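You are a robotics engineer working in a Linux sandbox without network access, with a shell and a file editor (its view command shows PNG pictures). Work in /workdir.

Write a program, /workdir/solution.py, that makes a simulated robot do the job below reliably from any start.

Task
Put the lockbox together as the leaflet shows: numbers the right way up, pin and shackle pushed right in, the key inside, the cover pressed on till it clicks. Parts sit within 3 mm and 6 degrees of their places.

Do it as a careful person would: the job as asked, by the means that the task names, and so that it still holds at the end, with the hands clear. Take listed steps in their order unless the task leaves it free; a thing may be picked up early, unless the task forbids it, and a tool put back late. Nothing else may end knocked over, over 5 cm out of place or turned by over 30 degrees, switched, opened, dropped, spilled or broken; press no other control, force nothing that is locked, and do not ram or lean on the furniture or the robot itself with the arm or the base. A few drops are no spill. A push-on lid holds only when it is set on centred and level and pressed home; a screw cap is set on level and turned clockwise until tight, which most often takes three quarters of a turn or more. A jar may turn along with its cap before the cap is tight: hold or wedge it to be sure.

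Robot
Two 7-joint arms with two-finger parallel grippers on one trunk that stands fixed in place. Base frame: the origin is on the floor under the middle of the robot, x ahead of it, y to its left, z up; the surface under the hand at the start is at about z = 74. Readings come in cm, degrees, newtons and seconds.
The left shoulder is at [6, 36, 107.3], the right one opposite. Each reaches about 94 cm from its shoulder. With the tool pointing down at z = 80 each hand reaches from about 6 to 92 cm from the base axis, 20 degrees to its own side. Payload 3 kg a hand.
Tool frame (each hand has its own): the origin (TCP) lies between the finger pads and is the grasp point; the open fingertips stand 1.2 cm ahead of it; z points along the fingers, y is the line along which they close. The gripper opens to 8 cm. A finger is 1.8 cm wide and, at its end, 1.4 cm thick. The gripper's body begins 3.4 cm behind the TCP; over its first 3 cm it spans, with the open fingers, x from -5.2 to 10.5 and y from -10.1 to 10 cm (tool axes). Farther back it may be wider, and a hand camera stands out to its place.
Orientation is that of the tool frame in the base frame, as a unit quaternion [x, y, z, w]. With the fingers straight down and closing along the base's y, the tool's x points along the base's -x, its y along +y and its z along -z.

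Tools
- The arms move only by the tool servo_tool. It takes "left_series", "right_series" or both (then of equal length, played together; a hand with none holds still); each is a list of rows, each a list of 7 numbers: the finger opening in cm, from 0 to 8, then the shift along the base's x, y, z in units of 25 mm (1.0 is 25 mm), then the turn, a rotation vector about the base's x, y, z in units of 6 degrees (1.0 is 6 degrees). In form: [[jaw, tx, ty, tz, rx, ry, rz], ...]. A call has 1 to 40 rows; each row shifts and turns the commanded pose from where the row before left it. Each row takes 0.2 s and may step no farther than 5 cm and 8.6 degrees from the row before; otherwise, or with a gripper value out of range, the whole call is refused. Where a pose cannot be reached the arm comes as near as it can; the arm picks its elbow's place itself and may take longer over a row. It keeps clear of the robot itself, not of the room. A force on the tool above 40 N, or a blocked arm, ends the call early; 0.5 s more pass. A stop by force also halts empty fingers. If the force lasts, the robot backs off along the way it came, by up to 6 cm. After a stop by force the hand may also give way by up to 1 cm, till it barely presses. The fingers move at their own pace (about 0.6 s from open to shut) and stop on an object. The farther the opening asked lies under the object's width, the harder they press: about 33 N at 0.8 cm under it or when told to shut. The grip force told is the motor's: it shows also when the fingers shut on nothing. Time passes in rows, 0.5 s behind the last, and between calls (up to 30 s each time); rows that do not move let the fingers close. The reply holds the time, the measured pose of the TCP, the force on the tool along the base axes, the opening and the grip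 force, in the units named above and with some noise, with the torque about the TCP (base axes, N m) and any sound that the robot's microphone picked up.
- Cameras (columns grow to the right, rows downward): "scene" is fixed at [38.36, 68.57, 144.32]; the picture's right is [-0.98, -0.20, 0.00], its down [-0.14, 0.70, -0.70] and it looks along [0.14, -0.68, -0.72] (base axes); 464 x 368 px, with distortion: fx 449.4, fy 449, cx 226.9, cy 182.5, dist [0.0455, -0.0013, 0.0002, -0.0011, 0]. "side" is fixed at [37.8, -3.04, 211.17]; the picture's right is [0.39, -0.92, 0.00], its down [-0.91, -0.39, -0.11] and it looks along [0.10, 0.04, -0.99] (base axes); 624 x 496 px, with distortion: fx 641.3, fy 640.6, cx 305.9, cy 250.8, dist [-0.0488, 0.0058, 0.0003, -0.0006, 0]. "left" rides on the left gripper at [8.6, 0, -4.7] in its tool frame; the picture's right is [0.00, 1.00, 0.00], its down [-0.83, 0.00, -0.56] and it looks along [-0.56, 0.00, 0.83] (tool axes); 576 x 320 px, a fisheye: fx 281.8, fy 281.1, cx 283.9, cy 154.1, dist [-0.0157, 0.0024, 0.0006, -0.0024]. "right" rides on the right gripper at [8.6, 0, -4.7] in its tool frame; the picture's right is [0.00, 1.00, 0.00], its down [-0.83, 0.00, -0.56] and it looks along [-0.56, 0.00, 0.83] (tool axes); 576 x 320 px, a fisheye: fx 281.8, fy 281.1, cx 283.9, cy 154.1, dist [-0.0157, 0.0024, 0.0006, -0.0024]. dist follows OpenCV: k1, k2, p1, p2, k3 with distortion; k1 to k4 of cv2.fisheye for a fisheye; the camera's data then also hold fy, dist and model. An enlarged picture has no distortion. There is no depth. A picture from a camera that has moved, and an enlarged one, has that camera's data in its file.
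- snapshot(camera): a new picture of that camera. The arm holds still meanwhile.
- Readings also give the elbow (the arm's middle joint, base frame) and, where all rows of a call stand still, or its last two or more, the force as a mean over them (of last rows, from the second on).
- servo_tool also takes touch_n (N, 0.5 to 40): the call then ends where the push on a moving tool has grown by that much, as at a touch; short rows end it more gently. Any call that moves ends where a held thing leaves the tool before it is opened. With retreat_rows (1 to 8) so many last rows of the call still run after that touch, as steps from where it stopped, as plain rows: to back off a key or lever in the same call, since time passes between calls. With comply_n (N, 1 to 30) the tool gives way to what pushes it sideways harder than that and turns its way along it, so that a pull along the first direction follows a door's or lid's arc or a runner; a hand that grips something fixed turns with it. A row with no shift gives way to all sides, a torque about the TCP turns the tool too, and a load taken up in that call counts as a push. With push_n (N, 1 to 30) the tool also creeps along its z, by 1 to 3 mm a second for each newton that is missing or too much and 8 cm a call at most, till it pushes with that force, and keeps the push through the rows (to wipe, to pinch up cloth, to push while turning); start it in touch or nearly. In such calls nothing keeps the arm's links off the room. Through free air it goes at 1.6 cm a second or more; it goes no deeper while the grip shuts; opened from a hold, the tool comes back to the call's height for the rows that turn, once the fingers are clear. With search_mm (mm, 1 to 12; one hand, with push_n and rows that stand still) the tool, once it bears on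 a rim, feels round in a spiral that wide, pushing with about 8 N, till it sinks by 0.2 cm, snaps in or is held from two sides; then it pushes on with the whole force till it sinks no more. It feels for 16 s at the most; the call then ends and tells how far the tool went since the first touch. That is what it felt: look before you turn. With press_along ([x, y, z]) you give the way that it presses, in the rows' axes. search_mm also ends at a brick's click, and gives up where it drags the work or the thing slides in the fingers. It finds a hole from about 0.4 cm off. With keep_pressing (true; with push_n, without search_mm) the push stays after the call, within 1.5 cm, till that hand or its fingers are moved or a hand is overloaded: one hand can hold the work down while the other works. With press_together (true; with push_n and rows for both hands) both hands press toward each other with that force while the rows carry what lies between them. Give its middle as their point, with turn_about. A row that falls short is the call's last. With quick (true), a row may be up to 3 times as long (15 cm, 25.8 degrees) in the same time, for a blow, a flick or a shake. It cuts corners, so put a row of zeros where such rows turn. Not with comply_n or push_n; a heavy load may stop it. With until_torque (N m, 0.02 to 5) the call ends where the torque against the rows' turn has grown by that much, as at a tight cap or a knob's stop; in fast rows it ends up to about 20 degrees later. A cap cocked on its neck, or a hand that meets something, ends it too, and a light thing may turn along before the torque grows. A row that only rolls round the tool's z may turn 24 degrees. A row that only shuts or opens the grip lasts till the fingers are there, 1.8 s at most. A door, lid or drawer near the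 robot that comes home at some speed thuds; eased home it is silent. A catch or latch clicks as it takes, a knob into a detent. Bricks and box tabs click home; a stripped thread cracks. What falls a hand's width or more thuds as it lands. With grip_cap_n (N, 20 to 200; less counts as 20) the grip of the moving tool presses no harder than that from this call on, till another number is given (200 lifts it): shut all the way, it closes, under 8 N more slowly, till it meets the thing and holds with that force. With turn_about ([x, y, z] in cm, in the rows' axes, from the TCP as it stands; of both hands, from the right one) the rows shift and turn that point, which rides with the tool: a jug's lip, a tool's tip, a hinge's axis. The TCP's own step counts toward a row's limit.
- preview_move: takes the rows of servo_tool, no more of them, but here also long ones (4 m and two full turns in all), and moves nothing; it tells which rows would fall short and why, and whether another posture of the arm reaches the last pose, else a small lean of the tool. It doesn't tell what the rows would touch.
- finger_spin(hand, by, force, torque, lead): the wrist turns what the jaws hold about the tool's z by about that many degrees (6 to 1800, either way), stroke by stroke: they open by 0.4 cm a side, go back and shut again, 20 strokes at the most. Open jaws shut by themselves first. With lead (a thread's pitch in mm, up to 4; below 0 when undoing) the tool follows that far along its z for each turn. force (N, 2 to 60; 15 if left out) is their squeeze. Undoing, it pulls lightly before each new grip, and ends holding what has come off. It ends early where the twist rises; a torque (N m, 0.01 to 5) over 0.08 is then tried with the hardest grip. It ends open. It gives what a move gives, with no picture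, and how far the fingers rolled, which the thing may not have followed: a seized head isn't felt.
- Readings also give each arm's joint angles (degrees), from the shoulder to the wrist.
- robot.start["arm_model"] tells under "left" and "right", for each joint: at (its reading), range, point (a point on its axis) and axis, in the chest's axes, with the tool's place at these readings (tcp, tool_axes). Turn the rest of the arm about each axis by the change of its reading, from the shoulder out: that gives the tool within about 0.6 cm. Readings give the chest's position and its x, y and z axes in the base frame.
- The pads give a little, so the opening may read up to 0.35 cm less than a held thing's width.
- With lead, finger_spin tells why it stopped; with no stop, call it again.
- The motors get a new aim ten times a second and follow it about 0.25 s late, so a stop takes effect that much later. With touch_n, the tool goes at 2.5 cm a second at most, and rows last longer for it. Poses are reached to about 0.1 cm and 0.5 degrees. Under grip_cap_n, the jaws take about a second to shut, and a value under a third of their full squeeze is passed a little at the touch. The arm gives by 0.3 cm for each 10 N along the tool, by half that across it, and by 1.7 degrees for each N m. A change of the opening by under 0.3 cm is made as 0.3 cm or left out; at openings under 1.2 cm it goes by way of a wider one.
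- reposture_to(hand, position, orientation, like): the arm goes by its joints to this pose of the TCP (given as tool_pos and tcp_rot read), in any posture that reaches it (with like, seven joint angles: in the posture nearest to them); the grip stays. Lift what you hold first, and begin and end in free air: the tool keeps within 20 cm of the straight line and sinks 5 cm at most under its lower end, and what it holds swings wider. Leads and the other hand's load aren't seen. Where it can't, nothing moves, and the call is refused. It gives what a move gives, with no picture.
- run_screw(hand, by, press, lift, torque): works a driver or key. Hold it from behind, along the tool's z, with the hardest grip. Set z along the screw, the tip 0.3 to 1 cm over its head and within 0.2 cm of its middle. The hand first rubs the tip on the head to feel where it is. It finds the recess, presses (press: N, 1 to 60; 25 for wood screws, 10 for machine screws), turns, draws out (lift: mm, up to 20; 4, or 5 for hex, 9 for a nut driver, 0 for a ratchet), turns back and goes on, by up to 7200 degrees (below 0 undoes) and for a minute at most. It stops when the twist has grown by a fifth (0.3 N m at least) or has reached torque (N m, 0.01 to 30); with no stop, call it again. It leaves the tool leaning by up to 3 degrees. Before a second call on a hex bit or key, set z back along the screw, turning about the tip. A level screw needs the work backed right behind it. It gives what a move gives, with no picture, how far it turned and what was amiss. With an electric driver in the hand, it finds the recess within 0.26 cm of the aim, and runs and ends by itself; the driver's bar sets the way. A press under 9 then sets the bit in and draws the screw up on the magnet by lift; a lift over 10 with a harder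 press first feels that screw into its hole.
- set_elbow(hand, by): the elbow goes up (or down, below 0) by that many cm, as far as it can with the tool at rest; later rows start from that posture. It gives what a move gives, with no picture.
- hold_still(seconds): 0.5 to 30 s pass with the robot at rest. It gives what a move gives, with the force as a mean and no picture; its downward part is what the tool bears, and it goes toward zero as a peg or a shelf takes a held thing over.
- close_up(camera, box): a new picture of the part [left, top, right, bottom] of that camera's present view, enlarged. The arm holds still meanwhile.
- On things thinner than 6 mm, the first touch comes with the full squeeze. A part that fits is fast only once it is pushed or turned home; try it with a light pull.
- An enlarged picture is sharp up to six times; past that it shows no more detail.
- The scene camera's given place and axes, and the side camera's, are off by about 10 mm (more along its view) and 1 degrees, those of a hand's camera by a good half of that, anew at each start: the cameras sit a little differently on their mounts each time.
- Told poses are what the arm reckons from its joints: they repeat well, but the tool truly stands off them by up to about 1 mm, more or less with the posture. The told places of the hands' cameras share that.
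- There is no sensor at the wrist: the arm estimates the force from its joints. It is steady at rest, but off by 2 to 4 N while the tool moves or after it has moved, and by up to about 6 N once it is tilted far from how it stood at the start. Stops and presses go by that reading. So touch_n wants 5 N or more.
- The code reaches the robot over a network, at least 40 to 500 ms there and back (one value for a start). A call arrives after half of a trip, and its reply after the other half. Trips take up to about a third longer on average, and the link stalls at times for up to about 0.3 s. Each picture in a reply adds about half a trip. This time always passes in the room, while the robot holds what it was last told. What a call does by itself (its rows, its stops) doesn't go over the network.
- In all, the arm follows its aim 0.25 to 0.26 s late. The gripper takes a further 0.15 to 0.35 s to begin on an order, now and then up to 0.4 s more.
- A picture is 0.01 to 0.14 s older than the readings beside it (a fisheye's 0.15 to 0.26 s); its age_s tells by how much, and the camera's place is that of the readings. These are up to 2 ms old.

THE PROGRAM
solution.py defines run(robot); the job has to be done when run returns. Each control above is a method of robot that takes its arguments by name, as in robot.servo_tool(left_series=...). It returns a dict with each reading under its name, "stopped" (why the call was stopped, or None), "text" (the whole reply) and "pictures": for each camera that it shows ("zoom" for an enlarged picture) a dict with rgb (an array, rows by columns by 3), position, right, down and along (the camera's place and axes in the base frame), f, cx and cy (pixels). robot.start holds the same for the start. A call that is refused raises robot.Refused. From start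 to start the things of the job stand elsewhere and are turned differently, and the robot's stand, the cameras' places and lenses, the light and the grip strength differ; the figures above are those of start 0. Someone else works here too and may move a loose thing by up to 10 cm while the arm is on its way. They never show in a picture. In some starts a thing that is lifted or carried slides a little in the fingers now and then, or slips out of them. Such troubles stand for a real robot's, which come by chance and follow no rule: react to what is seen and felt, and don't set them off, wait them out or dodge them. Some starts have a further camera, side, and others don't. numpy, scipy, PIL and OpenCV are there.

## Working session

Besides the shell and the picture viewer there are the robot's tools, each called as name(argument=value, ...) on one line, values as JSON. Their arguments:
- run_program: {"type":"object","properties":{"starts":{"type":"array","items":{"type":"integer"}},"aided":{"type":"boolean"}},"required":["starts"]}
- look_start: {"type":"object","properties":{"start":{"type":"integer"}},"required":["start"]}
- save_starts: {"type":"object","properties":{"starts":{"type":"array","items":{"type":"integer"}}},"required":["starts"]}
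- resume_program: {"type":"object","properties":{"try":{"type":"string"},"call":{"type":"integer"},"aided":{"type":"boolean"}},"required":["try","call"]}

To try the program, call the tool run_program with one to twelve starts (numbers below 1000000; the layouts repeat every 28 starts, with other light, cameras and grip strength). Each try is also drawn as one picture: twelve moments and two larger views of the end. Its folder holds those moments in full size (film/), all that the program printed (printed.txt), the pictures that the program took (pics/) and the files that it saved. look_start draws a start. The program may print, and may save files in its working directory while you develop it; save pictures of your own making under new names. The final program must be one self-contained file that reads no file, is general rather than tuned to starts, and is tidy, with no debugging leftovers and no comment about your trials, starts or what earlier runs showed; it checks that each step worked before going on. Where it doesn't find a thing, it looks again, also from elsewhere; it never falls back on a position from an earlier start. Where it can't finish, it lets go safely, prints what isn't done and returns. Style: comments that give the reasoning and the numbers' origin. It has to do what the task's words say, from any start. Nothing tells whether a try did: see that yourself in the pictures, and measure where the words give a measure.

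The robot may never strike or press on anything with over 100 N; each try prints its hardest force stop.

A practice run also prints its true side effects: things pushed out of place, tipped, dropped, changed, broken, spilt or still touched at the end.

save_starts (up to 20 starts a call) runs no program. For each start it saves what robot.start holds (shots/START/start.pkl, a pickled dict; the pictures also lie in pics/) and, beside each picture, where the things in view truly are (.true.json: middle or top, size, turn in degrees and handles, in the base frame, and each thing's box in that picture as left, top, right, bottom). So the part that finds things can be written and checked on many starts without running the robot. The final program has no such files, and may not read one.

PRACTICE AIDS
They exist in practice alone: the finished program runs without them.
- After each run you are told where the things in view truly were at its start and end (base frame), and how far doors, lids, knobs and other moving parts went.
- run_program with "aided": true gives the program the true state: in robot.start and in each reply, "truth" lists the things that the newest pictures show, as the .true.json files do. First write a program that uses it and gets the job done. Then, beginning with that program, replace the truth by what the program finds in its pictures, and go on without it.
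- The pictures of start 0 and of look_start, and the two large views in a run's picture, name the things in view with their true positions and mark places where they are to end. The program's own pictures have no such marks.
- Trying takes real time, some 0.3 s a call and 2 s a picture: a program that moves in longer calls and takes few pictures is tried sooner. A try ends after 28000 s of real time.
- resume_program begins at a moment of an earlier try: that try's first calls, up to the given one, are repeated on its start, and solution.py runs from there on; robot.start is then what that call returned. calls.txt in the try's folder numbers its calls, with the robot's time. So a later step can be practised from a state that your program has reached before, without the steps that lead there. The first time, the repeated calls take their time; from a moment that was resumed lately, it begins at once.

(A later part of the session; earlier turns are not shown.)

```bash
cd /workdir; ls; wc -l src/*; cat build.sh; cat src/80_job.py
```

```text
__pycache__
base.py
brief.sh
build.sh
c1.py
c2.py
c3.py
c4.py
d1.py
d2.py
d3.py
d4.py
d5.py
d6.py
dbg.py
dev.py
drops.py
e1.py
e2.py
e3.py
e4.py
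ed.py
exp.py
exp_a.py
exp_b.py
exp_c.py
exp_d.py
exp_e.py
exp_f.py
exp_g.py
geo0.py
h1.py
lay.py
m0.py
m1.py
m2.py
m3.py
m4.py
m5.py
m6.py
mont.py
ov.py
p1.py
pics
probe.py
q.py
q2.py
reg.py
resume.py
rs.py
runs
s1.py
s2.py
s3.py
s4.py
s5.py
s6.py
shots
show.sh
solution.py
src
st.py
start0
stress.py
stress2.py
stress3.py
stress4.py
stress5.py
stress6.py
t1.py
t2.py
t3.py
t4.py
t5.py
t70.py
t71.py
t72.py
t73.py
t74.py
t75.py
t76.py
t77.py
t78.py
t79.py
t80.py
t81.py
t82.py
t83.py
t84.py
t85.py
t86.py
t87.py
t88.py
t89.py
t90.py
t91.py
t92.py
t93.py
t94.py
t95.py
t96.py
t97.py
t98.py
t99.py
u1.py
u2.py
u3.py
u4.py
u5.py
u6.py
v
w1.py
x1.py
xlib.py
xr.py
    86 src/10_geom.py
   269 src/20_view.py
   229 src/30_parts.py
   189 src/40_arm.py
   308 src/50_find.py
   224 src/60_scene.py
   360 src/70_plan.py
   587 src/80_job.py
  2252 total
#!/bin/bash
# usage: build.sh [extra files appended]
cd /workdir; cat src/[0-8]*.py "$@" > solution.py; python3 -m py_compile solution.py && wc -l solution.py


# ---------------------------------------------------------------------------
# The job
# ---------------------------------------------------------------------------

TABLE = 74.0  # about; it is felt before anything is measured
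TOUCH = 6.0  # N; the force reading alone wanders by up to 4 N
MOST_MOVES = 60  # the job takes about twelve


class Job:
    def __init__(self, robot):
        self.robot, self.arms = robot, [Arm(robot, "left"), Arm(robot, "right")]
        self.table, self.felt = TABLE, False
        self.scene, self.surveys = None, 0
        self.done = []  # steps that were seen to have worked
        self.doubted = []  # rests and poses for which a close look didn't find what an overview had shown
        self.mishaps = []  # arms and their poses at which something went wrong
        self.handled = set()  # parts that have been lifted, and so may have fallen
        self.lost = {}  # where a part has left a hand, till it is taken again
        self.searches = Counter()  # how often a step's part has been missed
        self.move, self.G = None, None  # what is in a hand, and how
        self.glare = None  # by how many degrees a held pin seems to slope more than it does
        self.origin = None  # where that can be put back; None while it sticks in the case's wall
        self.parting = []  # a further overview, of where a hand last lost or gave up a part

    def todo(self):
        return [step for step in STEPS if step not in self.done]

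    def planner(self):
        return Planner(self.arms, self.scene, self.todo(), self.mishaps)

    @contextlib.contextmanager
    def blaming(self, arm, T):
        """If anything but a slip goes wrong meanwhile, the planner learns to shun this pose."""
        try:
            yield
        except Trouble as trouble:
            if not isinstance(trouble, Slip):
                self.mishaps.append((arm, T))
            raise

    # --- getting about

    def travel(self, arm, goal):
        for other in self.arms:
            if other is not arm or (arm.twist() > 45 and not self.move):
                self.park(other)
        with self.blaming(arm, goal):
            self.cross(arm, goal)

    def park(self, arm):
        if gap(arm.T, arm.standby)[0] > 1:
            try:
                self.cross(arm, arm.standby)
            except NoWay:
                # By its joints the arm swings wide, so it first gets as far from everything as it can.
                arm.move(raised(arm.T, max(0, arm.standby[2, 3] - arm.T[2, 3])))
                arm.move(shift(45 - arm.T[0, 3], 0, 0) @ arm.T)
                arm.unwind()
        if arm.twist() > 25:
            arm.unwind()

    def cross(self, arm, goal):
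        """Up, across and down, as low as everything on the way allows."""
        points, carried = np.r_[HAND_POINTS, finger_points(arm.jaw)], []
        if self.move and self.move.arm is arm:
            carried = self.scene.along_with(self.move.thing)
            self.scene.put(self.move.thing, arm.T @ inverse(self.G))
            points = np.r_[points, *(carry(inverse(arm.T) @ t.T, body_points(t.part, 1.0)) for t in carried)]
        heights = self.scene.heights(carried, 1.0) if self.scene else np.full(MAP_SHAPE, self.table)
        for bends in self.routes(arm, goal, carried):
            # The lowest level clears the case, wherever someone may have pushed it.
            for level in (4.5, 6, 9, 16, 29):
                way = [raised(T, max(0, self.table + level - carry(T, points)[:, 2].min()))
                       for T in (arm.T, *bends, goal)]
                if all(clears(carry(T, points), heights) for a, b in zip(way, way[1:]) for T in arm.path(a, b, 2.0)):
                    if arm.reaches(*way, goal):
                        return arm.go(*way, goal, step=2.0 if carried else 4.0)
                    break
        raise NoWay(f"the {arm.name} hand finds no way")

    def routes(self, arm, goal, carried):
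        """Lists of poses to go by. A load keeps over bare table where it can: it does no harm there if it falls."""
        if carried:
            poses = [arm.T, *arm.path(arm.T, goal, 1.0)]
            start, end = ((T @ inverse(self.G))[:3, 3] for T in (arm.T, goal))

            def bends(spots):
                gone = np.cumsum(np.linalg.norm(np.diff([start, *spots, end], axis=0)[:, :2], axis=1))
                turned = [poses[round((len(poses) - 1) * length / gone[-1])] for length in gone[:-1]]
                return [shift(*(spot - (T @ inverse(self.G))[:3, 3])[:2], 0) @ T for spot, T in zip(spots, turned)]

            detours = map(bends, self.scene.detours(carried, start, end))
            yield from itertools.islice((way for way in detours if all(map(arm.comfortable, way))), 0, 12, 3)
        yield []
        # In the middle of its reach an arm has room to turn, away from the leaflet and from the trunk.
        for x in (50, 42):
            yield [shift(x - T[0, 3], 0, 0) @ T for T in (arm.T, goal)]
            yield [shift(x - T[0, 3], 20 * arm.side - T[1, 3], 0) @ T for T in (arm.T, goal)]

    def lower(self, arm, goal, slack, step=0.3, force=TOUCH):
        """Comes down to a pose, feeling its way, and tells whether it got to within slack of it."""
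        arm.move(goal, step=step, touch_n=force)
        if self.move and arm.width < self.move.grip.width - 0.3:
            raise Slip(f"the {self.move.thing.part.name} has slipped")
        return arm.T[2, 3] - goal[2, 3] < slack

    # --- surveying

    def prepare(self):
        for arm in self.arms:
            # The pads need a plain background, and another place gives them another one.
            for place in (arm.standby, shift(8, -12 * arm.side, -4) @ arm.standby):
                if not arm.calibrated:
                    self.travel(arm, place)
                    arm.calibrate()

    def overview(self, arm, x, y, pitch):
        """A wide picture with the camera 38 cm above the table."""
        arm.jaw = 8.0
        T = hand_pose((x, y, 0), 0, pitch)
        self.travel(arm, raised(T, self.table + 38 - (T @ arm.mount)[2, 3]))
        return arm.look_in((124, 0, 444, 300))

    def survey(self):
        """Maps the table, each time from somewhat other places."""
        left, right = self.arms
        aside = (0, 5, -5)[self.surveys % 3]
        self.surveys += 1
        near, ahead = self.overview(left, 36, aside, 30), self.overview(left, 38, 5, -20)
        places = [(left, 58, 0, 15), (left, 70, 17, 8), (left, 58, 28, 15), (left, 36, 28, 30),
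                  (right, 36, -28, 30), (right, 58, -28, 15), (right, 70, -17, 8), *self.parting]
        views = [near]
        for arm, x, y, pitch in places:
            with contextlib.suppress(NoWay):
                views.append(self.overview(arm, x, y + aside, pitch))

        def scene():
            leaflet = find_leaflet(ahead, self.table)
            return Scene(views, leaflet.T if leaflet.score > 0.4 else None,
                         find_near_edge(near, self.table), self.table)

        before, self.scene = self.scene and self.scene.case, scene()
        if not self.felt:
            self.feel_table(right)
            self.scene = scene()
        todo = self.todo()
        if before and todo == STEPS[-1:] and not any(T is before.T for _, T in self.doubted):
            # The cover may have fallen onto the case and hide it. Whether it is still there shows from close by.
            self.scene.add(before)
        else:
            self.scene.find([CASE_STANDING], 1, self.doubted)
        case = self.scene.case
        if not case:
            return
        for step in self.done:
            self.scene.add(Thing(step.part, None, step.at(case.T)))
        tried = [step for step in todo if step.part is todo[0].part and step.part in self.handled]
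        if tried or (todo and self.done):
            self.review(right, tried)
        for part, rests in RESTS.items():
            steps = [step for step in self.todo() if step.part is part]
            # The longer a part is missed, the fainter a likeness is worth a closer look.
            least = LEAST_SCORE * 0.8 ** sum(self.searches[step] for step in steps)
            self.scene.find(rests, len(steps) - len(self.scene.of(part)), self.doubted, least, self.lost.get(part))
            for thing in self.scene.of(part) if part in self.handled - {COVER} else ():
                if thing.rest.lift is not None and self.scene.wood[footprint(*thing.box(), 1.2)].any():
                    self.inspect(self.arms[int(thing.T[1, 3] < 0)], thing)

    def feel_table(self, arm):
        room = self.scene.room(self.scene.heights())
        spots = level_grid(range(36, 60), range(-30, 5), self.table).reshape(-1, 3)
        T = hand_pose(spots[room[cells(spots)].argmax()] + TIP * Z, 0)
        arm.jaw = 2.0
        self.travel(arm, raised(T, 2))
        # Bare fingertips and the table hardly give, so they meet at only 1 mm a second.
        if arm.move(raised(T, -2), step=0.02, touch_n=TOUCH):
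            self.table = arm.T[2, 3] - TIP
        self.felt = True
        arm.go(raised(arm.T, HOVER))

    def around(self, target, first):
        """Brings a hand's camera over a place, then to two of its sides; it yields the arm each time."""
        heights, sides = self.scene.heights(margin=1.0), []
        arms = sorted(self.arms, key=lambda arm: arm is not first)
        for wanted in (28, 8, 8):
            # What lies at the end of their reach, the hands can see only by leaning back.
            for arm, yaw, pitch in (*itertools.product(arms, (0, 90, -90, 180), [wanted]),
                                    *itertools.product(arms, (0, 45, -45), [-12])):
                T = arm.aimed(target[:3, 3], 21, yaw_of(target) + yaw, pitch)
                if (yaw, pitch) not in sides and has_room(arm, T, 8.0, heights):
                    sides.append((yaw, pitch))
                    arm.jaw = 8.0
                    with contextlib.suppress(NoWay):
                        self.travel(arm, T)
                        yield arm
                        break

    def inspect(self, first, thing):
        """Tells whether a thing that may have fallen by a block lies on the table, or on the block, or leans on it."""
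        scene, rest = self.scene, thing.table_rest
        place, reach = pose(thing.T[:3, 3]), np.array([1, 1, 0]) * max(thing.part.high) + (2.5, 2.5, 1.5)
        views = [arm.look(corners(place, -reach, reach)) for arm in self.around(place, first)]
        if len(views) > 1:
            found = measure_fallen(thing.part, scene.on_table(thing.T, rest), views, [scene.case.box()])
            self.believe(thing, found)
            level = scene.on_table(found.T, rest)
            propped = found.T[2, 3] > level[2, 3] + 0.3 or gap(found.T, level)[1] > 8
            thing.T, thing.rest = (found.T, ON_WOOD[thing.part]) if propped else (level, rest)

    def believe(self, thing, found):
        if found.score < thing.part.seen:
            self.doubted.append((thing.rest, thing.T))
            raise Trouble(f"the {thing.part.name} isn't where it was seen")

    def review(self, first, steps):
        """Sees whether the parts of these steps are in their places, and notes those that got only part way.
        The earlier ones may have been disturbed, so they are looked at too, unless the cover may hide them."""
        case, scene, covered = self.scene.case, self.scene, STEPS[-1] in steps
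        steps = steps if covered else steps + self.done
        views, places, screens = {step: [] for step in steps}, {}, []
        for arm in self.around(case.T @ pose(Y), first):
            screens, correction = screens + arm.fingers(), np.eye(4)
            if not covered:
                # Each view is tied to the case, which takes out the errors of arm and camera.
                seen = measure(CASE, case.T, arm.look(corners(*case.box(), 1.0)), 0.6, 4, arm.fingers())
                self.believe(case, seen)
                correction = case.T @ inverse(seen.T)
            for step in list(views):
                ends = [step.at(case.T, offset) for offset in ((0, 0, 0), step.way) if offset is not None]
                margin = 2.5 if step.part is COVER else 0.8
                view = arm.look(np.concatenate([corners(T, step.part.low, step.part.high, margin) for T in ends]))
                view.camera = correction @ view.camera
                views[step].append(view)
                places[step], home = find_in_case(step, case.T, views[step], screens)
                if home and (step.part is not COVER or any(arm.clicked for arm in self.arms)):
                    del views[step]
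            if not views:
                break
        self.done = [step for step in STEPS if step not in views and step in (*self.done, *steps)]
        scene.things = [thing for thing in scene.things if thing.rest]
        for step in self.done:
            scene.add(Thing(step.part, None, step.at(case.T)))
        for step in views:
            if places.get(step) is not None:
                scene.add(Thing(step.part, ON_CASE[step.part], places[step]))

    # --- measuring

    def locate(self, arm, thing, radius, screens=()):
        """Measures a thing from where the hand is. Someone may have moved it since it was last seen."""
        view, screens = arm.look(corners(*thing.box(), radius + 0.4)), [*arm.fingers(), *screens]
        if thing.part is COVER:
            found = measure_cover(thing.T, [view], screens)
        else:
            loose = thing.rest.lift is None
            # A flat wheel looks the same at any yaw, so it keeps the one that its grip was planned for.
            angle = 0 if thing.flat else radius * (16 if thing.part is WHEEL else 7)
            found = measure(thing.part, thing.T if loose else self.scene.on_table(thing.T, thing.rest), view, radius,
< truncated lines 390-417 >
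...    # a knock to turn the pin in the fingers, so at first it slopes as it did when it was taken.
            self.glare = rotation_vector(inverse(arm.T) @ found.T @ grip.G)[1]
        self.G = inverse(found.T) @ arm.T @ turn(Y, self.glare or 0)
        distance, angle = gap(self.G, grip.G)
        ends = corners(np.eye(4), part.low, part.high)
        sunk = abs((carry(inverse(self.G), ends) - carry(inverse(grip.G), ends))[:, 2]).max()
        # The fingertips reach only 0.3 cm beyond the middle of the shackle's rod,
        # and pass only 0.3 cm from the wheel in the next cradle.
        if (distance > 0.9 or angle > 9 or (part is SHACKLE and sunk > 0.3)
                or (part is WHEEL and (abs(self.G[0, 3]) > 0.24 or angle > 4))):
            raise Slip(f"the {part.name} has slid far in the fingers")
        # One camera judges the height of a thin part less well than the table did that it was taken from.
        if part in (PIN, SHACKLE) and sunk < 0.22:
            self.G = grip.G @ inverse(as_pose(as_six(inverse(self.G) @ grip.G) * (1, 1, 0, 0, 0, 1)))

    # --- taking and setting down

    def approach(self, move):
        hover = raised(move.thing.T @ move.grip.G, HOVER)
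        move.arm.jaw = move.grip.opening
        distance, angle = gap(move.arm.T, hover)
        if distance > 1.5 or angle > 10 or abs(move.arm.width - move.arm.jaw) > 0.2 or not move.thing.read:
            self.travel(move.arm, hover)
            self.locate(move.arm, move.thing, 1.05)

    def close_on(self, arm, thing, grip):
        """From where the hand hovers."""
        if not arm.reaches(raised(thing.T @ grip.G, 3.2), thing.T @ grip.G):
            raise NoWay(f"the {thing.part.name} is out of the {arm.name} hand's reach")
        # A last look with the fingertips just above the part, where the camera errs least.
        free = self.lower(arm, raised(thing.T @ grip.G, 3.2), 0.25, 0.5, 2 * TOUCH)
        if free:
            self.locate(arm, thing, 0.3)
            arm.go(raised(thing.T @ grip.G, 3.1), step=0.5)
        if not (free and self.lower(arm, thing.T @ grip.G, 0.25, 0.4)):
            raise Trouble(f"the fingers were stopped on their way to the {thing.part.name}")
        arm.set_jaw(grip.width - 1 if grip.width > 1.5 else 0)  # 0.8 cm under its width gives the full squeeze
        if abs(arm.width - grip.width) > 0.3:
            arm.set_jaw(grip.opening)
            raise Trouble(f"the fingers didn't close on the {thing.part.name} as they should")

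    def take(self, move):
        arm, thing, grip = move.arm, move.thing, move.grip
        planned = thing.T @ grip.G
        self.approach(move)
        with self.blaming(arm, planned):
            self.close_on(arm, thing, grip)
        goal = thing.T @ grip.G
        # The pads centre the part, but its height in them is what the hand had reached.
        self.G = inverse(thing.T) @ raised(goal, arm.T[2, 3] - goal[2, 3])
        self.move, self.origin, self.glare = move._replace(grip=replace(grip, G=self.G)), thing.T, None
        self.handled.add(thing.part)
        self.lost.pop(thing.part, None)
        if thing.rest in (ON_CASE[PIN], ON_CASE[SHACKLE]):
            self.unstick(arm, next(step for step in STEPS if step.part is thing.part))
        if self.move:
            arm.go(raised(arm.T, 2.5), step=0.7)

    def unstick(self, arm, step):
        """Levels a part that hangs in its hole. Near home it is pushed on and let go, or else pulled clear."""
        C, out = self.scene.case.T, unit(step.way)
        depth = carry(inverse(C), self.origin[:3, 3]) @ out - step.home[:3, 3] @ out
        self.origin = None
        arm.go(step.at(C, depth * out) @ self.G, step=0.3)
        if self.move.place is None and depth < 1.5 and self.slide_home(arm, step):
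            return self.let_go(self.move.grip.opening)
        start = step.at(self.scene.case.T, step.way + out)
        arm.go(start @ self.G, step=0.4)
        self.origin = self.scene.on_table(start, ON_TABLE[step.part])

    def set_down(self, place):
        arm, thing = self.move.arm, self.move.thing
        self.travel(arm, raised(place @ self.G, 5))
        # The case's weight makes the force reading wander farther than a small part's does.
        force = 2 * TOUCH if thing.part is CASE else TOUCH
        with self.blaming(arm, place @ self.G):
            if not self.lower(arm, raised(place @ self.G, -0.3 if thing.part is COVER else -0.05), 0.8, force=force):
                raise Trouble(f"something is in the way of the {thing.part.name}")
        self.scene.put(thing, place)
        self.let_go(self.move.grip.opening)

    def relocate(self, move):
        thing = move.thing
        self.take(move)
        self.set_down(move.place)
        thing.rest, thing.read = thing.table_rest, move.grip not in STANDING_UP
        self.scene.put(thing, self.scene.on_table(thing.T, thing.rest))

    def drag(self, move):
        """The pads hold a part better than the table does, so it goes along under them."""
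        arm, start = move.arm, move.thing.T @ move.grip.G
        arm.jaw = 0.0
        self.travel(arm, raised(start, 4))
        with self.blaming(arm, start):
            if not self.lower(arm, raised(start, -0.8), 1.3):
                raise Trouble(f"the fingers were stopped on their way to the {move.thing.part.name}")
        self.handled.add(move.thing.part)
        self.lost[move.thing.part] = move.place
        arm.move(pose((move.place - move.thing.T)[:3, 3]) @ arm.T, step=0.3, push_n=TOUCH)
        arm.go(raised(arm.T, 4), step=0.6)
        self.survey()

    def let_go(self, opening):
        arm, self.move = self.move.arm, None
        arm.set_jaw(opening)
        arm.go(raised(arm.T, 3.2), step=0.6)

    # --- the steps

    def insert(self, arm, step):
        offsets = [np.zeros(3), *(sign * feeler for feeler in step.feelers for sign in (1, -1))]
        while self.move:
            # Each push that misses takes the case along a little.
            if not offsets or not self.scene.bears(self.scene.case.T, step):
                raise Trouble(f"the {step.name} doesn't go in")
            # Part and case are measured from one pose, so that the camera's errors mostly cancel.
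            self.travel(arm, step.station(self.scene.case.T, self.G) @ self.G)
            self.check_hold(arm)
            (self.put_in if step.way is None else self.push_in)(arm, step, self.locate_case(arm) @ pose(offsets.pop(0)))

    def install(self, step, move):
        arm, thing = move.arm, move.thing
        self.take(move)
        with self.blaming(arm, step.station(self.scene.case.T, move.grip.G) @ move.grip.G):
            self.insert(arm, step)
        thing.rest, thing.T = None, step.at(self.scene.case.T)
        expected = [*self.done, step]
        self.review(arm, [step])
        for each in expected:
            if each not in self.done:
                raise Trouble(f"the {each.name} isn't in its place")

    def put_in(self, arm, step, C):
        home, over = step.at(C) @ self.G, step.at(C, step.over) @ self.G
        arm.go(over, step=1.5)
        if step.part is WHEEL:
            placed, opening = self.seat(arm, raised(home, 0.05)), 3.3  # the compartment leaves no room to open wider
        elif step.part is KEY:
            # The fingers don't fit into the pocket, so they stop just over it and the key falls its last 1.5 cm.
            placed, opening = self.lower(arm, raised(home, C[2, 3] + TIP + 0.18 - home[2, 3]), 0.3), 3.2
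        else:
            placed, opening = self.press_on(arm, home), 3.0
        if placed:
            self.let_go(opening)
        else:
            arm.go(over, step=0.6)

    def seat(self, arm, home):
        """On a wheel's last centimetre its cradle centres it, which may take more than a touch."""
        self.lower(arm, home, 0.3)
        height = arm.T[2, 3] - home[2, 3]
        return height < 0.3 or (height < 1.1 and self.lower(arm, home, 0.3, 0.15, 2 * TOUCH))

    def push_in(self, arm, step, C):
        start = step.at(C, step.way) @ self.G
        arm.go(raised(start, 3), step=1.5)
        if self.lower(arm, start, 0.3, 0.5):
            arm.go(start, step=0.3)
            origin, self.origin = self.origin, None
            if self.slide_home(arm, step):
                return self.let_go(self.move.grip.opening)
            out = C[:3, :3] @ unit(step.way)
            arm.go(pose(out * ((start - arm.T)[:3, 3] @ out + 0.3)) @ arm.T, step=0.4)
            self.origin = origin

    def slide_home(self, arm, step):
        """Pushes in strokes. The case slides at about 5 N, too little to feel, so it is watched instead:
        it has to stay put until the part is home, and then go along with it."""
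        case = self.scene.case
        out = case.T[:3, :3] @ unit(step.way)

        def depth(along=out):
            return (arm.T @ inverse(self.G) - step.at(case.T))[:3, 3] @ along

        # The camera sees nothing ahead of itself, so the first stroke takes it at least 1.2 cm over the wall.
        before_wall = (carry(inverse(case.T) @ arm.T, arm.mount[:3, 3]) - CASE.high) @ unit(step.way)
        for count, stroke in enumerate((max(1.7, before_wall + 1.2), 2.2, 2.2, 3, 3)):
            last = depth() < stroke
            before, stroke = depth(), depth() + 0.4 if last else stroke
            # Once its tip is in, a part that is held too high would lift the case and carry it along.
            sink = 0.7 * max(depth(Z), 0) if count else 0
            arm.move(pose(-out * stroke - sink * Z) @ arm.T, step=0.2, touch_n=15)
            view = arm.look(corners(*case.box(), 1.0))
            slid = measure_slide(case.T, view, -out, np.arange(-0.3, stroke + 0.3, 0.05), arm.fingers())
            if slid.score < 0.28:  # bare table gives up to 0.24: the tip has met the wall and pushed it out of sight
                self.scene.put(case, pose(out * (depth() - before + 0.5)) @ case.T)
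                return False
            self.scene.put(case, slid.T)
            if last or depth() > before - stroke + 0.5:
                return depth() < 0.35
        return False

    def press_on(self, arm, home):
        """Chamfers under the cover centre it from 1.5 cm above home on, which takes more than a touch. Its catches
        then snap at 18 to 30 N; the robot stops by itself at 40. After each stop the hand eases off."""
        for each in self.arms:
            each.clicked = False
        arm.go(raised(home, 1.8), step=0.5)
        for force in (15, 25, 32):
            arm.move(raised(home, -1.2), step=0.1, touch_n=force)
            if arm.clicked or arm.T[2, 3] - home[2, 3] > 0.75:
                break
        if arm.clicked:
            arm.move(raised(arm.T, 0.1), step=0.1)
        return arm.clicked

    # --- all of it

    def advance(self):
        """Makes one move toward the next step, and tells whether it is worth going on."""
        step = self.todo()[0]
        if self.scene.case and self.leans_on_case(step.part) and self.move_aside(self.scene.case):
            self.survey()
            return True
        if not self.scene.case or not self.scene.of(step.part):
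            return self.look_for(step)
        move = self.planner().next_move()
        if not move:
            print(f"there is no way to get at the {step.name}; looking again")
            self.doubted += [(thing.rest, thing.T) for thing in self.scene.of(step.part)]
            return self.look_for(step)
        if move.grip.width and not move.thing.read:
            self.approach(move)
        elif move.place is None:
            self.install(step, move)
        elif move.grip.width:
            self.relocate(move)
        else:
            self.drag(move)
        return True

    def look_for(self, step):
        """Looks again, from elsewhere and with the things moved aside that a part may lean on or lie under."""
        hiders = [None, *((CASE, COVER) if step.part in self.handled else (COVER, CASE)), None, COVER, None]
        if self.searches[step] == len(hiders):
            print(f"the {step.name if self.scene.case else 'case'} is nowhere that a hand could take it")
            return False
        self.searches[step] += 1
        for thing in self.scene.of(hiders[self.searches[step] - 1]) if self.scene.case else ():
            self.move_aside(thing)
        self.survey()
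        return True

    def leans_on_case(self, part):
        """A fallen part that was seen by the case, but doesn't fit there from close by, is likely to lean on it."""
        near = footprint(*self.scene.case.box(), 2.5)
        return part in self.handled and any(rest.part is part and near[cells(T[:3, 3])] for rest, T in self.doubted)

    def move_aside(self, thing):
        move, near = self.planner().aside(thing), footprint(*thing.box(), 2.5)
        if move:
            self.doubted = [(rest, T) for rest, T in self.doubted if not near[cells(T[:3, 3])]]
            self.relocate(move)
        return move is not None

    def holding(self):
        arm = self.move.arm
        return arm.width > arm.jaw + 0.2 and not arm.lost()

    def withdraw(self):
        """Puts back what is still held, or else down where it is, and lifts the hands clear."""
        if self.move and self.origin is not None and self.holding():
            with contextlib.suppress(Trouble):
                self.set_down(self.origin)
        if self.move:
            arm, grip, aloft = self.move.arm, self.move.grip, self.origin is not None and self.holding()
            self.lost[self.move.thing.part] = arm.T @ inverse(self.G)
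            self.move, self.parting = None, [(arm, np.clip(arm.T[0, 3], 36, 70), arm.T[1, 3], 25)]
            if aloft and abs(arm.force[2]) < TOUCH:
                arm.move(raised(arm.T, self.table - arm.T[2, 3]), step=0.3, touch_n=TOUCH)
            arm.set_jaw(min(grip.opening, grip.width + 0.35))
        for arm in self.arms:
            if arm.T[2, 3] < self.table + 10:
                arm.move(raised(arm.T, self.table + 10 - arm.T[2, 3]), step=0.8)

    def work(self):
        surveyed = False
        for _ in range(MOST_MOVES):
            try:
                if not surveyed:
                    self.withdraw()
                    self.prepare()
                    self.survey()
                    surveyed = True
                if not (self.todo() and self.advance()):
                    break
            # numpy raises a ValueError where a picture leaves it nothing to work with.
            except (Trouble, self.robot.Refused, ValueError) as trouble:
                print(f"{trouble}; looking again")
                surveyed = False
        for finish in (self.withdraw, *(functools.partial(self.park, arm) for arm in self.arms)):
            with contextlib.suppress(Trouble, self.robot.Refused):
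                finish()


def run(robot):
    job = Job(robot)
    job.work()
    print("not done: " + ", ".join(step.name for step in job.todo()) if job.todo() else "the lockbox is together")
```

```bash
cd /workdir; sed -n 258,295p src/80_job.py; cat src/70_plan.py
```

```text
            loose = thing.rest.lift is None
            # A flat wheel looks the same at any yaw, so it keeps the one that its grip was planned for.
            angle = 0 if thing.flat else radius * (16 if thing.part is WHEEL else 7)
            found = measure(thing.part, thing.T if loose else self.scene.on_table(thing.T, thing.rest), view, radius,
                            angle, screens + [self.scene.case.box()] * (thing.part is not CASE),
                            LOOSE if loose else FLAT)
        if thing.part is CASE and found.score < 0.75 and found.score < case_reversed(found.T, view, screens):
            found = Fit(found.T, 0.0)
        self.believe(thing, found)
        if not thing.read:
            thing.read = True
            found = found if digits_upright(view, found.T) > 0 else Fit(found.T @ turn(Z, 180), found.score)
        self.scene.put(thing, found.T)

    def locate_case(self, arm):
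        part = self.move.thing.part
        held = arm.T @ inverse(self.G), part.low, (*part.high[:2], 0.35) if part is COVER else part.high
        self.locate(arm, self.scene.case, 0.75, [held])
        return self.scene.case.T

    def check_hold(self, arm):
        """Measures how the part sits in the fingers; it may have slid between the pads."""
        part, grip = self.move.thing.part, self.move.grip
        if abs(arm.width - grip.width) > 0.3:
            raise Slip(f"the {part.name} has slipped")
        view = arm.look(corners(arm.T @ inverse(self.G), part.low, part.high, 1.0))
        found = measure_held(part, arm.T @ turn(Y, self.glare or 0) @ inverse(self.G), view, arm.fingers())
        if found.score < part.seen:
            raise Trouble(f"the {part.name} isn't in the fingers as it was taken")
        if part is PIN and self.glare is None:
            # Only the rod's thickness in the picture tells its slope, and glare adds to that. It takes
            # a knock to turn the pin in the fingers, so at first it slopes as it did when it was taken.
            self.glare = rotation_vector(inverse(arm.T) @ found.T @ grip.G)[1]
        self.G = inverse(found.T) @ arm.T @ turn(Y, self.glare or 0)
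        distance, angle = gap(self.G, grip.G)
        ends = corners(np.eye(4), part.low, part.high)
        sunk = abs((carry(inverse(self.G), ends) - carry(inverse(grip.G), ends))[:, 2]).max()
        # The fingertips reach only 0.3 cm beyond the middle of the shackle's rod,


# ---------------------------------------------------------------------------
# Planning: which arm takes what, in which grip, and where it goes
# ---------------------------------------------------------------------------

HOVER = 8.0  # from this far above a grip the camera has the part in the middle of its picture
ELBOW_ROOM = 3.0  # left round what is set down: a finger and its way to open


@dataclass(frozen=True, eq=False)
class Grip:
    G: np.ndarray  # the tool's pose in the part's frame
    width: float  # of the part between the pads
    opening: float
    cost: float  # 0 if the part can go into the case in this grip
    settle: np.ndarray = field(default_factory=lambda: np.eye(4))  # from how the part is to lie to how it is let go


def grips(at, yaws, width, opening, cost=0):
    """Upright grips with the TCP at `at`, and leaning ones whose fingertips come just as far down."""
    for yaw in yaws:
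        for lean in (0, 12, -12, 24, -24, 36, -36):
            rise = TIP * (math.cos(math.radians(lean)) - 1) + 0.9 * abs(math.sin(math.radians(lean)))
            yield Grip(at @ hand_pose((0, 0, rise), yaw, lean), width, opening, cost + abs(lean) / 12)


def over_pin(x):
    """Upright over a point of a pin that lies on its head and its tip, the fingertips just off the table."""
    return shift(x, 0, 0) @ turn(Y, 3.3) @ shift(0, 0, TIP + 0.09 - carry(PIN_LYING.lift, x * X)[2])


def standing_up(yaw):
    """A flat wheel is taken with the hand leaning one way and let go with it leaning the other way, each as far
    as the hand clears the table. It is then 11 degrees short of upright, and would take 21 to fall back."""
    G = inverse(WHEEL_FLAT.lift) @ turn(Z, yaw) @ hand_pose((0.32, 0, 1.57), 0, 48)
    return Grip(G, 3.0, 4.4, 1, pose(0.15 * Z, (hand_pose((0, 0, 0), 0, -31) @ inverse(G))[:3, :3]))


STANDING_UP = [standing_up(yaw) for yaw in range(0, 360, 20)]
# If the hand has no room to lean so far, the wheel is first carried as it lies to where it has.
CARRYING_FLAT = [replace(grip, settle=inverse(WHEEL_STANDING.lift) @ WHEEL_FLAT.lift)
                 for grip in grips(inverse(WHEEL_FLAT.lift) @ shift(0, 0, TIP + 0.1), range(0, 360, 30), 3.0, 4.2, 3)]
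GRIPS = {
    # Over its centre of mass, beside the pin's head once that is in the way, or above a block that stands close by.
    CASE: [grip for y, z, cost in ((0.3, -1.2, 0), (2.6, -1.2, 2.5), (-2.2, -1.2, 3), (0.3, 0.12, 3.5))
           for grip in grips(shift(0, y, z), (90, -90), 7.8, 8.0, cost)],
    # Between the case's other wheels there is room for the fingers only on a wheel's rim.
    WHEEL: [*grips(shift(0, 0, 0.65), (0, 180), 3.0, 4.0), *grips(shift(0, 0, 0.65), (90, -90), 1.2, 2.2, 1)],
    # Pin and shackle go in with the camera on the case's side, where it sees both. The pin's head
    # is taken so far out that the fingers clear the case when it is home.
    PIN: [*grips(over_pin(4.15), (0,), 1.2, 2.4), *grips(over_pin(4.15), (180,), 1.2, 2.4, 1),
          *grips(over_pin(0), (0, 180), 0.46, 1.6, 3), *grips(over_pin(-2), (0, 180), 0.46, 1.6, 4)],
    SHACKLE: [*grips(shift(0, 1.2, 0.9), (90,), 5.1, 6.3), *grips(shift(0, 1.2, 0.9), (-90,), 5.1, 6.3, 1),
              *grips(shift(0, -0.5, 0.9), (90, -90), 5.1, 6.3, 1), *grips(shift(0, -2.2, 0.9), (90, -90), 5.1, 6.3, 2)],
    KEY: [*grips(shift(-1.56, 0, 1.15), (0, 180), 2.5, 3.6)],
    COVER: [*grips(shift(0, -2.67, 1.75), (0, 180), 1.25, 3.0)],
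}


def grips_on_rod(T, scene):
    """For a shackle that is hemmed in or lies askew: one finger goes between its legs, and they close level
    on one leg or on the bow. It is let go leaning as it does now, with its lowest point on the table."""
    lowest = corners(T, SHACKLE.low, SHACKLE.high)[:, 2].min()
    settle = inverse(scene.on_table(T, SHACKLE_LYING)) @ raised(T, scene.table - lowest)
    for x, y, width, cost in (*((x, y, 0.78, 5 + abs(y) / 2) for x in (LEG, -LEG) for y in (0, -2.2)), (0, 3.75, 1, 6)):
        rod = T @ shift(x, y, 0) @ turn(Z, 90 if x else 0)
        at = shift(*rod[:2, 3], max(rod[2, 3] - 0.34, scene.table + 0.05) + TIP) @ turn(Z, yaw_of(rod))
        for grip in grips(inverse(T) @ at, (0, 180), width, width + 1.1, cost):
            yield replace(grip, settle=settle)


# Above these points of a part the shut fingertips can bear on it.
BEARINGS = {KEY: [(-1.56, 0, 0)], PIN: [(3.8, 0, 0), (-2, 0, 0)], WHEEL: [(0, 0, 0)],
            SHACKLE: [(0, 3.75, 0), *((x, y, 0) for x in (LEG, -LEG) for y in (1, -3))]}


@dataclass(frozen=True, eq=False)
class Step:
    name: str
    part: Part
    home: np.ndarray  # the part's pose in the finished case
    over: tuple  # from there to where it is clear of the case's top
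    feelers: tuple  # if it is stopped, it is tried this far off, in turn: about as far as its place takes it from
    way: np.ndarray = None  # from home to where a part that is pushed in from the side starts

    def at(self, C, offset=(0, 0, 0)):
        return C @ pose(offset) @ self.home

    def station(self, C, G):
        """Where the part is held while it and the case are measured: beside the case, where it stands
        out against the table. The camera is then over the case, or leans so as to see it."""
        if self.way is None:
            beside = -np.sign(G[0, 0]) * (CASE.high[0] + self.part.high[0] + 1.1)
            return self.at(C, self.over + (beside - self.home[0, 3]) * X)
        return self.at(C, self.way + self.over) @ G @ turn(Y, 30) @ inverse(G)


# In the leaflet's order. Pin and shackle start with their tips 0.5 cm before the wall.
STEPS = [*(Step(f"wheel {k + 1}", WHEEL, pose(AXLE + x * X), (0, 0, 3.9), (0.12 * X,)) for k, x in enumerate(CRADLES)),
         Step("pin", PIN, pose(AXLE + 0.85 * X), (0, 0, 4.5), (0.18 * Z, 0.18 * Y, 0.35 * Z), 8.1 * X),
         Step("shackle", SHACKLE, shift(0, 8.5, -1.82), (0, 0, 4.5), (0.18 * Z, 0.18 * X, 0.35 * Z), 3.95 * Y),
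         Step("key", KEY, shift(0, -5.1, -1.25), (0, 0, 3.2), ()),
         Step("cover", COVER, np.eye(4), (0, 0, 3.3), (0.12 * X, 0.12 * Y))]


def find_in_wall(step, C, views, screens):
    """A pin or shackle, and how far it is from home. If it was let go on its way in, it sags about the mouth
    of its hole, at most till it meets the table. None if it rather lies on the table before the hole."""
    part, out, length, found = step.part, unit(step.way), max(step.way), []
    models, walls = [part.edges], [(CASE.low, CASE.high)]
    if part is SHACKLE:
        # No single guise of it holds in every light.
        models, walls = [shiny_edges, SHINING.edges, shackle_edges, knob_edges], WALLS
    screens = [*screens, *((C, *wall) for wall in walls)]

    def best(T, frame, moves):
        own = inverse(frame) @ T
        merit = np.mean([merits(mounted(model, own), frame, views, moves, part.channel, 0.06, screens)
                         for model in models], 0)
        return Fit(frame @ moves[merit.argmax()] @ own, merit.max())

    mouth = C @ pose(np.where(out, CASE.high, step.home[:3, 3])) @ turn(Z, 90 * out[1])
    fall = step.home[2, 3] - CASE.low[2] - part.high[2]
    for depth in np.arange(-0.15, length - 0.5, 0.1):
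        level = step.at(C, depth * out)
        lever = corners(inverse(mouth) @ level, part.low, part.high)[:, 0].max()
        sag = min(3 + 9 * depth, math.degrees(fall / lever) + 1) / 2
        found.append((best(level, mouth, turn(Y, sag) @ grid(0, 0, 0, 0, (sag, 1.5), (sag / 2, 1.5))), depth))
    hanging, depth = max(found, key=lambda candidate: candidate[0].score)
    before = step.at(C, step.way + (0, 0, CASE.low[2] - step.home[2, 3])) @ ON_TABLE[part].lift
    lying = best(before, before, grid((1.5, 0.12), (1.5, 0.12), 0, 0, 0, (12, 2)))
    return (hanging.T, depth) if hanging.score > max(0.25, lying.score) else (None, length)


def find_on_case(home, views, screens):
    """The cover. If it slipped on its way in from the side, it lies on the case, or from 4 cm off leans on it."""
    found = Fit(home, 0.0)
    for x in sorted(1.2 * np.arange(-6, 7), key=abs):
        height, slope = (min(abs(x) / 3, 0.8), 0) if abs(x) < 4 else (-0.6, math.copysign(30, x))
        if found.score < 0.7:
            found = best_fit([found, measure_cover(home @ shift(x, 0, height) @ turn(Y, slope), views, screens)])
    return found


def find_in_case(step, C, views, screens):
    """Where a step's part is in or on the case (None if it isn't seen there), and whether that is its place."""
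    home, view = step.at(C), views[-1]
    if step.part is WHEEL:
        # In its cradle a wheel has about 0.15 cm of play. Upright digits give over 0.4, an empty cradle about 0.
        return None, max(digits_upright(view, home @ shift(x, 0, 0)) for x in (-0.15, 0, 0.15)) > 0.22
    if step.part is KEY:
        screens = [*screens, *((C, *wall) for wall in WALLS)]
        return None, contrast(KEY, measure(KEY, home, view, 0.45, 12, screens).T, view, screens) > 0.4
    if step.part is COVER:
        T, score = find_on_case(home, views, screens)
        distance, angle = gap(T, home)
        return (T, distance < 0.45 and angle < 3) if score > 0.6 else (None, False)
    T, depth = find_in_wall(step, C, views, screens)
    return T, depth < 0.2  # the task allows 0.3 cm


# place: where the thing is to end on the table, or None if it goes into the case. A grip of no width drags it there.
Move = namedtuple("Move", "cost thing arm grip place")


def has_room(arm, T, opening, heights, for_fingers=None):
    """Whether a hand can come down to a pose."""
    return (arm.comfortable(T) and arm.comfortable(raised(T, HOVER)) and clears(carry(T, HAND_POINTS), heights)
            and clears(carry(T, finger_points(opening)), heights if for_fingers is None else for_fingers))


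def cheapest(moves):
    return min(moves, key=lambda move: move.cost, default=None)


class Planner:
    """Finds the next move for the steps that are left. It moves nothing."""

    def __init__(self, arms, scene, steps, mishaps):
        self.arms, self.scene, self.steps, self.mishaps = arms, scene, steps, mishaps
        # By the time of a step, the parts of the earlier ones no longer lie about.
        self.spaces, gone = {}, scene.along_with(scene.case)
        for step in steps:
            gone = gone + scene.of(step.part)
            self.spaces[step] = scene.heights(gone)

    def faults(self, arm, T):
        """How often something went wrong for an arm at a pose or above it."""
        return sum(who is arm and math.dist(T[:2, 3], where[:2, 3]) < 1.5 and gap(T, where)[1] < 8
                   for who, where in self.mishaps)

    def cost(self, arm, T):
        """An arm likes a pose in the middle of its reach."""
        return abs(arm.stretch(T) - 45) / 50 + 1.5 * self.faults(arm, T)

    def picks(self, thing, without=()):
        if self.scene.covered(thing, without):
            return []
        heights, beside = self.scene.heights(without), self.scene.heights([thing, *without], unpropped=thing)
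        choice = [*(STANDING_UP + CARRYING_FLAT if thing.flat else GRIPS[thing.part]),
                  *(grips_on_rod(thing.T, self.scene) if thing.part is SHACKLE else ())]
        return [Move(grip.cost + self.cost(arm, thing.T @ grip.G), thing, arm, grip, None) for arm in self.arms
                for grip in choice if has_room(arm, thing.T @ grip.G, grip.opening, heights, beside)]

    def fitters(self, step, C):
        """The arms and grips with which a step can be done on a case at C, but for those that failed there twice."""
        heights = self.spaces[step]
        poses = [step.at(C)] if step.way is None else [step.at(C, step.way * s) for s in (1, 0, 0.5, 0.25, 0.75)]
        if not all(self.scene.top[cells(T[:3, 3])] and clears(carry(T, body_points(step.part, 0.5)), heights)
                   for T in poses):
            return []
        return [(arm, grip) for arm in self.arms for grip in GRIPS[step.part] if not grip.cost
                and all(has_room(arm, T @ grip.G, grip.opening, heights) for T in [*poses, step.station(C, grip.G)])
                and self.faults(arm, step.station(C, grip.G) @ grip.G) < 2]

    def site_cost(self, C, picks):
        """How many parts would have to change grips for a case at C; None if a step can't be done there."""
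        cost = 0
        for step in sorted(self.steps, key=lambda step: step.way is None):
            fitters = self.fitters(step, C)
            if not fitters or not self.scene.bears(C, step) or (step.way is not None and self.crowds(step, C)):
                return None
            cost += sum(not any((move.arm, move.grip) in fitters for move in moves)
                        for thing, moves in picks.items() if thing.part is step.part) / (3 if step.part is WHEEL else 1)
        return cost

    def crowds(self, step, C):
        """Whether what this step leaves standing out of the case would be too near to a later part."""
        taken = footprint(step.at(C), step.part.low, step.part.high, ELBOW_ROOM - 0.5)
        return any(taken[cells(carry(thing.T, grip.G[:3, 3]))] for later in self.steps[self.steps.index(step) + 1:]
                   for thing in self.scene.of(later.part) for grip in GRIPS[later.part][:1])

    def places(self, thing, near):
        """Poses on bare table with room all round, the nearest first; the ways into the case stay free."""
        scene, rest = self.scene, ON_TABLE[thing.part]
        heights = scene.heights(scene.along_with(thing))
        for step in self.steps:
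            if step.way is not None and thing.part is not CASE:
                heights[footprint(step.at(scene.case.T, step.way), step.part.low, step.part.high)] = np.inf
        room = scene.room(heights)
        outline = np.concatenate([carry(inverse(thing.T) @ other.T, body_points(other.part, 1.0))
                                  for other in scene.along_with(thing)])
        spots = level_grid(range(30, 72, 2), range(-40, 41, 2), scene.table).reshape(-1, 3)
        turns = [turn(Z, yaw_of(thing.T) + yaw) @ rest.lift for yaw in sorted(range(-180, 180, 15), key=abs)]
        for spot in sorted(spots, key=lambda spot: np.linalg.norm(spot[:2] - near)):
            if room[cells(spot)] > ELBOW_ROOM:
                for T in (pose(spot) @ turned for turned in turns):
                    if room[cells(carry(T, outline))].min() > ELBOW_ROOM:
                        yield T

    def relocation(self, thing, near, judge=lambda T: 0):
        """The best way to set a thing down elsewhere; judge gives a place's cost, or None if it won't do."""
        picks, moves = sorted(self.picks(thing), key=lambda move: move.cost), []
        heights = self.scene.heights(self.scene.along_with(thing))
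        for T in self.places(thing, near) if picks else ():
            cost = judge(T)
            pick = None if cost is None else next(
                (m for m in picks if has_room(m.arm, T @ m.grip.settle @ m.grip.G, m.grip.opening, heights)), None)
            if pick and (pick.grip not in CARRYING_FLAT or self.room_to_stand_up(T @ pick.grip.settle, heights)):
                T = T @ pick.grip.settle
                cost += self.cost(pick.arm, T @ pick.grip.G) + np.linalg.norm(T[:2, 3] - near) / 20
                moves.append(pick._replace(cost=pick.cost + cost, place=T))
                if len(moves) == 60:
                    break
        return cheapest(moves)

    def room_to_stand_up(self, T, heights):
        """In several grips, as the wheel won't come to lie exactly at T."""
        return sum(has_room(arm, T @ grip.G, grip.opening, heights) for arm in self.arms for grip in STANDING_UP) > 2

    def clearing(self, thing):
        """A way to move a neighbour that keeps the fingers from a thing."""
        for other in sorted(self.scene.things, key=lambda other: gap(other.T, thing.T)[0]):
            if other.rest and other is not thing and self.picks(thing, self.scene.along_with(other)):
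                move = self.case_move() if other.part is CASE else self.aside(other)
                if move:
                    return move
        return None

    def aside(self, thing):
        """A way to set a thing down well clear of where it is."""
        taken = footprint(*thing.box(), ELBOW_ROOM)

        def judge(T):
            if taken[cells(carry(T, body_points(thing.part, 1.0)))].any():
                return None
            return self.site_cost(T, {}) if thing.part is CASE else 0

        return self.relocation(thing, np.array([45.0, thing.T[1, 3]]), judge)

    def dragging(self, thing):
        """A way to draw a thing into the open under the shut fingertips, if that gives it clearly more room."""
        scene, part, moves = self.scene, thing.part, []
        free = thing.rest is ON_WOOD[part] or (thing.rest.lift is not None and not thing.rest.propped)
        if part not in BEARINGS or not free or scene.covered(thing, ()):
            return None
        heights, outline = scene.heights([thing], 0.1), carry(thing.T, body_points(part, 0.5))
        room, ways = scene.room(heights), level_grid(range(-9, 10), range(-9, 10), 0.0).reshape(-1, 3)
        lengths = np.linalg.norm(ways, axis=1)
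        rooms = np.array([room[cells(outline + share * ways[:, None])].min(1) for share in np.linspace(0, 1, 12)])
        gains = np.minimum(rooms[-1], ELBOW_ROOM + 0.5) - rooms[0] - 0.1 * lengths
        gains *= rooms.min(0) > np.minimum(rooms[0], 0.3) - 0.3
        half = part.high[0] if thing.flat else part.high[2]
        for top in carry(thing.T, BEARINGS[part]) + half * Z:
            # Pressed on top of a block, it might take the block along, so it then goes only a little way.
            high = top[2] > scene.table + 2 * half + 0.7
            best = (gains * (lengths < (3.2 if high else np.inf))).argmax()
            beside = scene.heights([thing], 0.1, thing) if high else heights
            for arm, yaw, (x, y) in itertools.product(self.arms, range(0, 360, 30), (
                    (0, 0), (0.6, 0), (-0.6, 0), (0, 0.9), (0, -0.9))) if gains[best] > 0.8 else ():
                T = hand_pose(top + TIP * Z, yaw) @ shift(x, y, 0)
                if all(has_room(arm, pose(share * ways[best]) @ T, 0.0, heights, beside) for share in (0, 0.5, 1)):
                    clearance = room[cells(corners(T, (-0.9, -1.45, 0), (0.9, 1.45, 0)))].min().clip(0, 0.8)
                    cost = self.cost(arm, T) + math.hypot(x, y) + 2 * (high - clearance)
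                    grip = Grip(inverse(thing.T) @ T, 0, 0, 0)
                    moves.append(Move(cost, thing, arm, grip, pose(ways[best]) @ thing.T))
        return cheapest(moves)

    def free_picks(self):
        """How each loose thing could be taken, were the case and the other wheels out of the way."""
        return {thing: self.picks(thing, self.scene.along_with(self.scene.case) + self.scene.of(WHEEL))
                for thing in self.scene.things if thing.rest}

    def case_move(self):
        picks = self.free_picks()
        # Both arms work well in front of the robot's middle.
        return self.relocation(self.scene.case, np.array([44.0, 0.0]), lambda C: self.site_cost(C, picks))

    def next_move(self):
        case, step = self.scene.case, self.steps[0]
        if self.site_cost(case.T, {}) is None:
            return self.case_move() or self.clearing(case)
        if self.steps == STEPS:
            # Moving the empty case once may save several parts a change of grip.
            move = self.case_move()
            if move and move.cost + 0.5 < self.site_cost(case.T, self.free_picks()):
                return move
        things, fitters = self.scene.of(step.part), self.fitters(step, case.T)
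        for thing in things:
            # Where two grips have failed, the map is wrong about the room.
            failures = sum(gap(where, thing.T)[0] < 5 for _, where in self.mishaps)
            move = failures % 3 == 2 and thing.table_rest is not WHEEL_STANDING and self.dragging(thing)
            if move:
                return move
        # A part from the table is taken more exactly than one that has fallen onto a block.
        direct = cheapest(move._replace(cost=move.cost + self.cost(move.arm, step.at(case.T) @ move.grip.G)
                                        + 3 * (thing.rest is ON_WOOD[step.part]))
                          for thing in things for move in self.picks(thing) if (move.arm, move.grip) in fitters)
        if direct and direct.cost < 3:
            return direct
        for thing in things:
            heights = self.scene.heights([thing])
            move = self.relocation(thing, np.array([48.0, (thing.T[1, 3] + case.T[1, 3]) / 2]), lambda T: min(
                (self.cost(arm, T @ grip.G) for arm, grip in fitters
                 if has_room(arm, T @ grip.G, grip.opening, heights)), default=None))
            if move:
                return move
        last_resorts = (way(thing) for way in (self.clearing, self.dragging) for thing in things)
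        return direct or next(filter(None, last_resorts), None)
```

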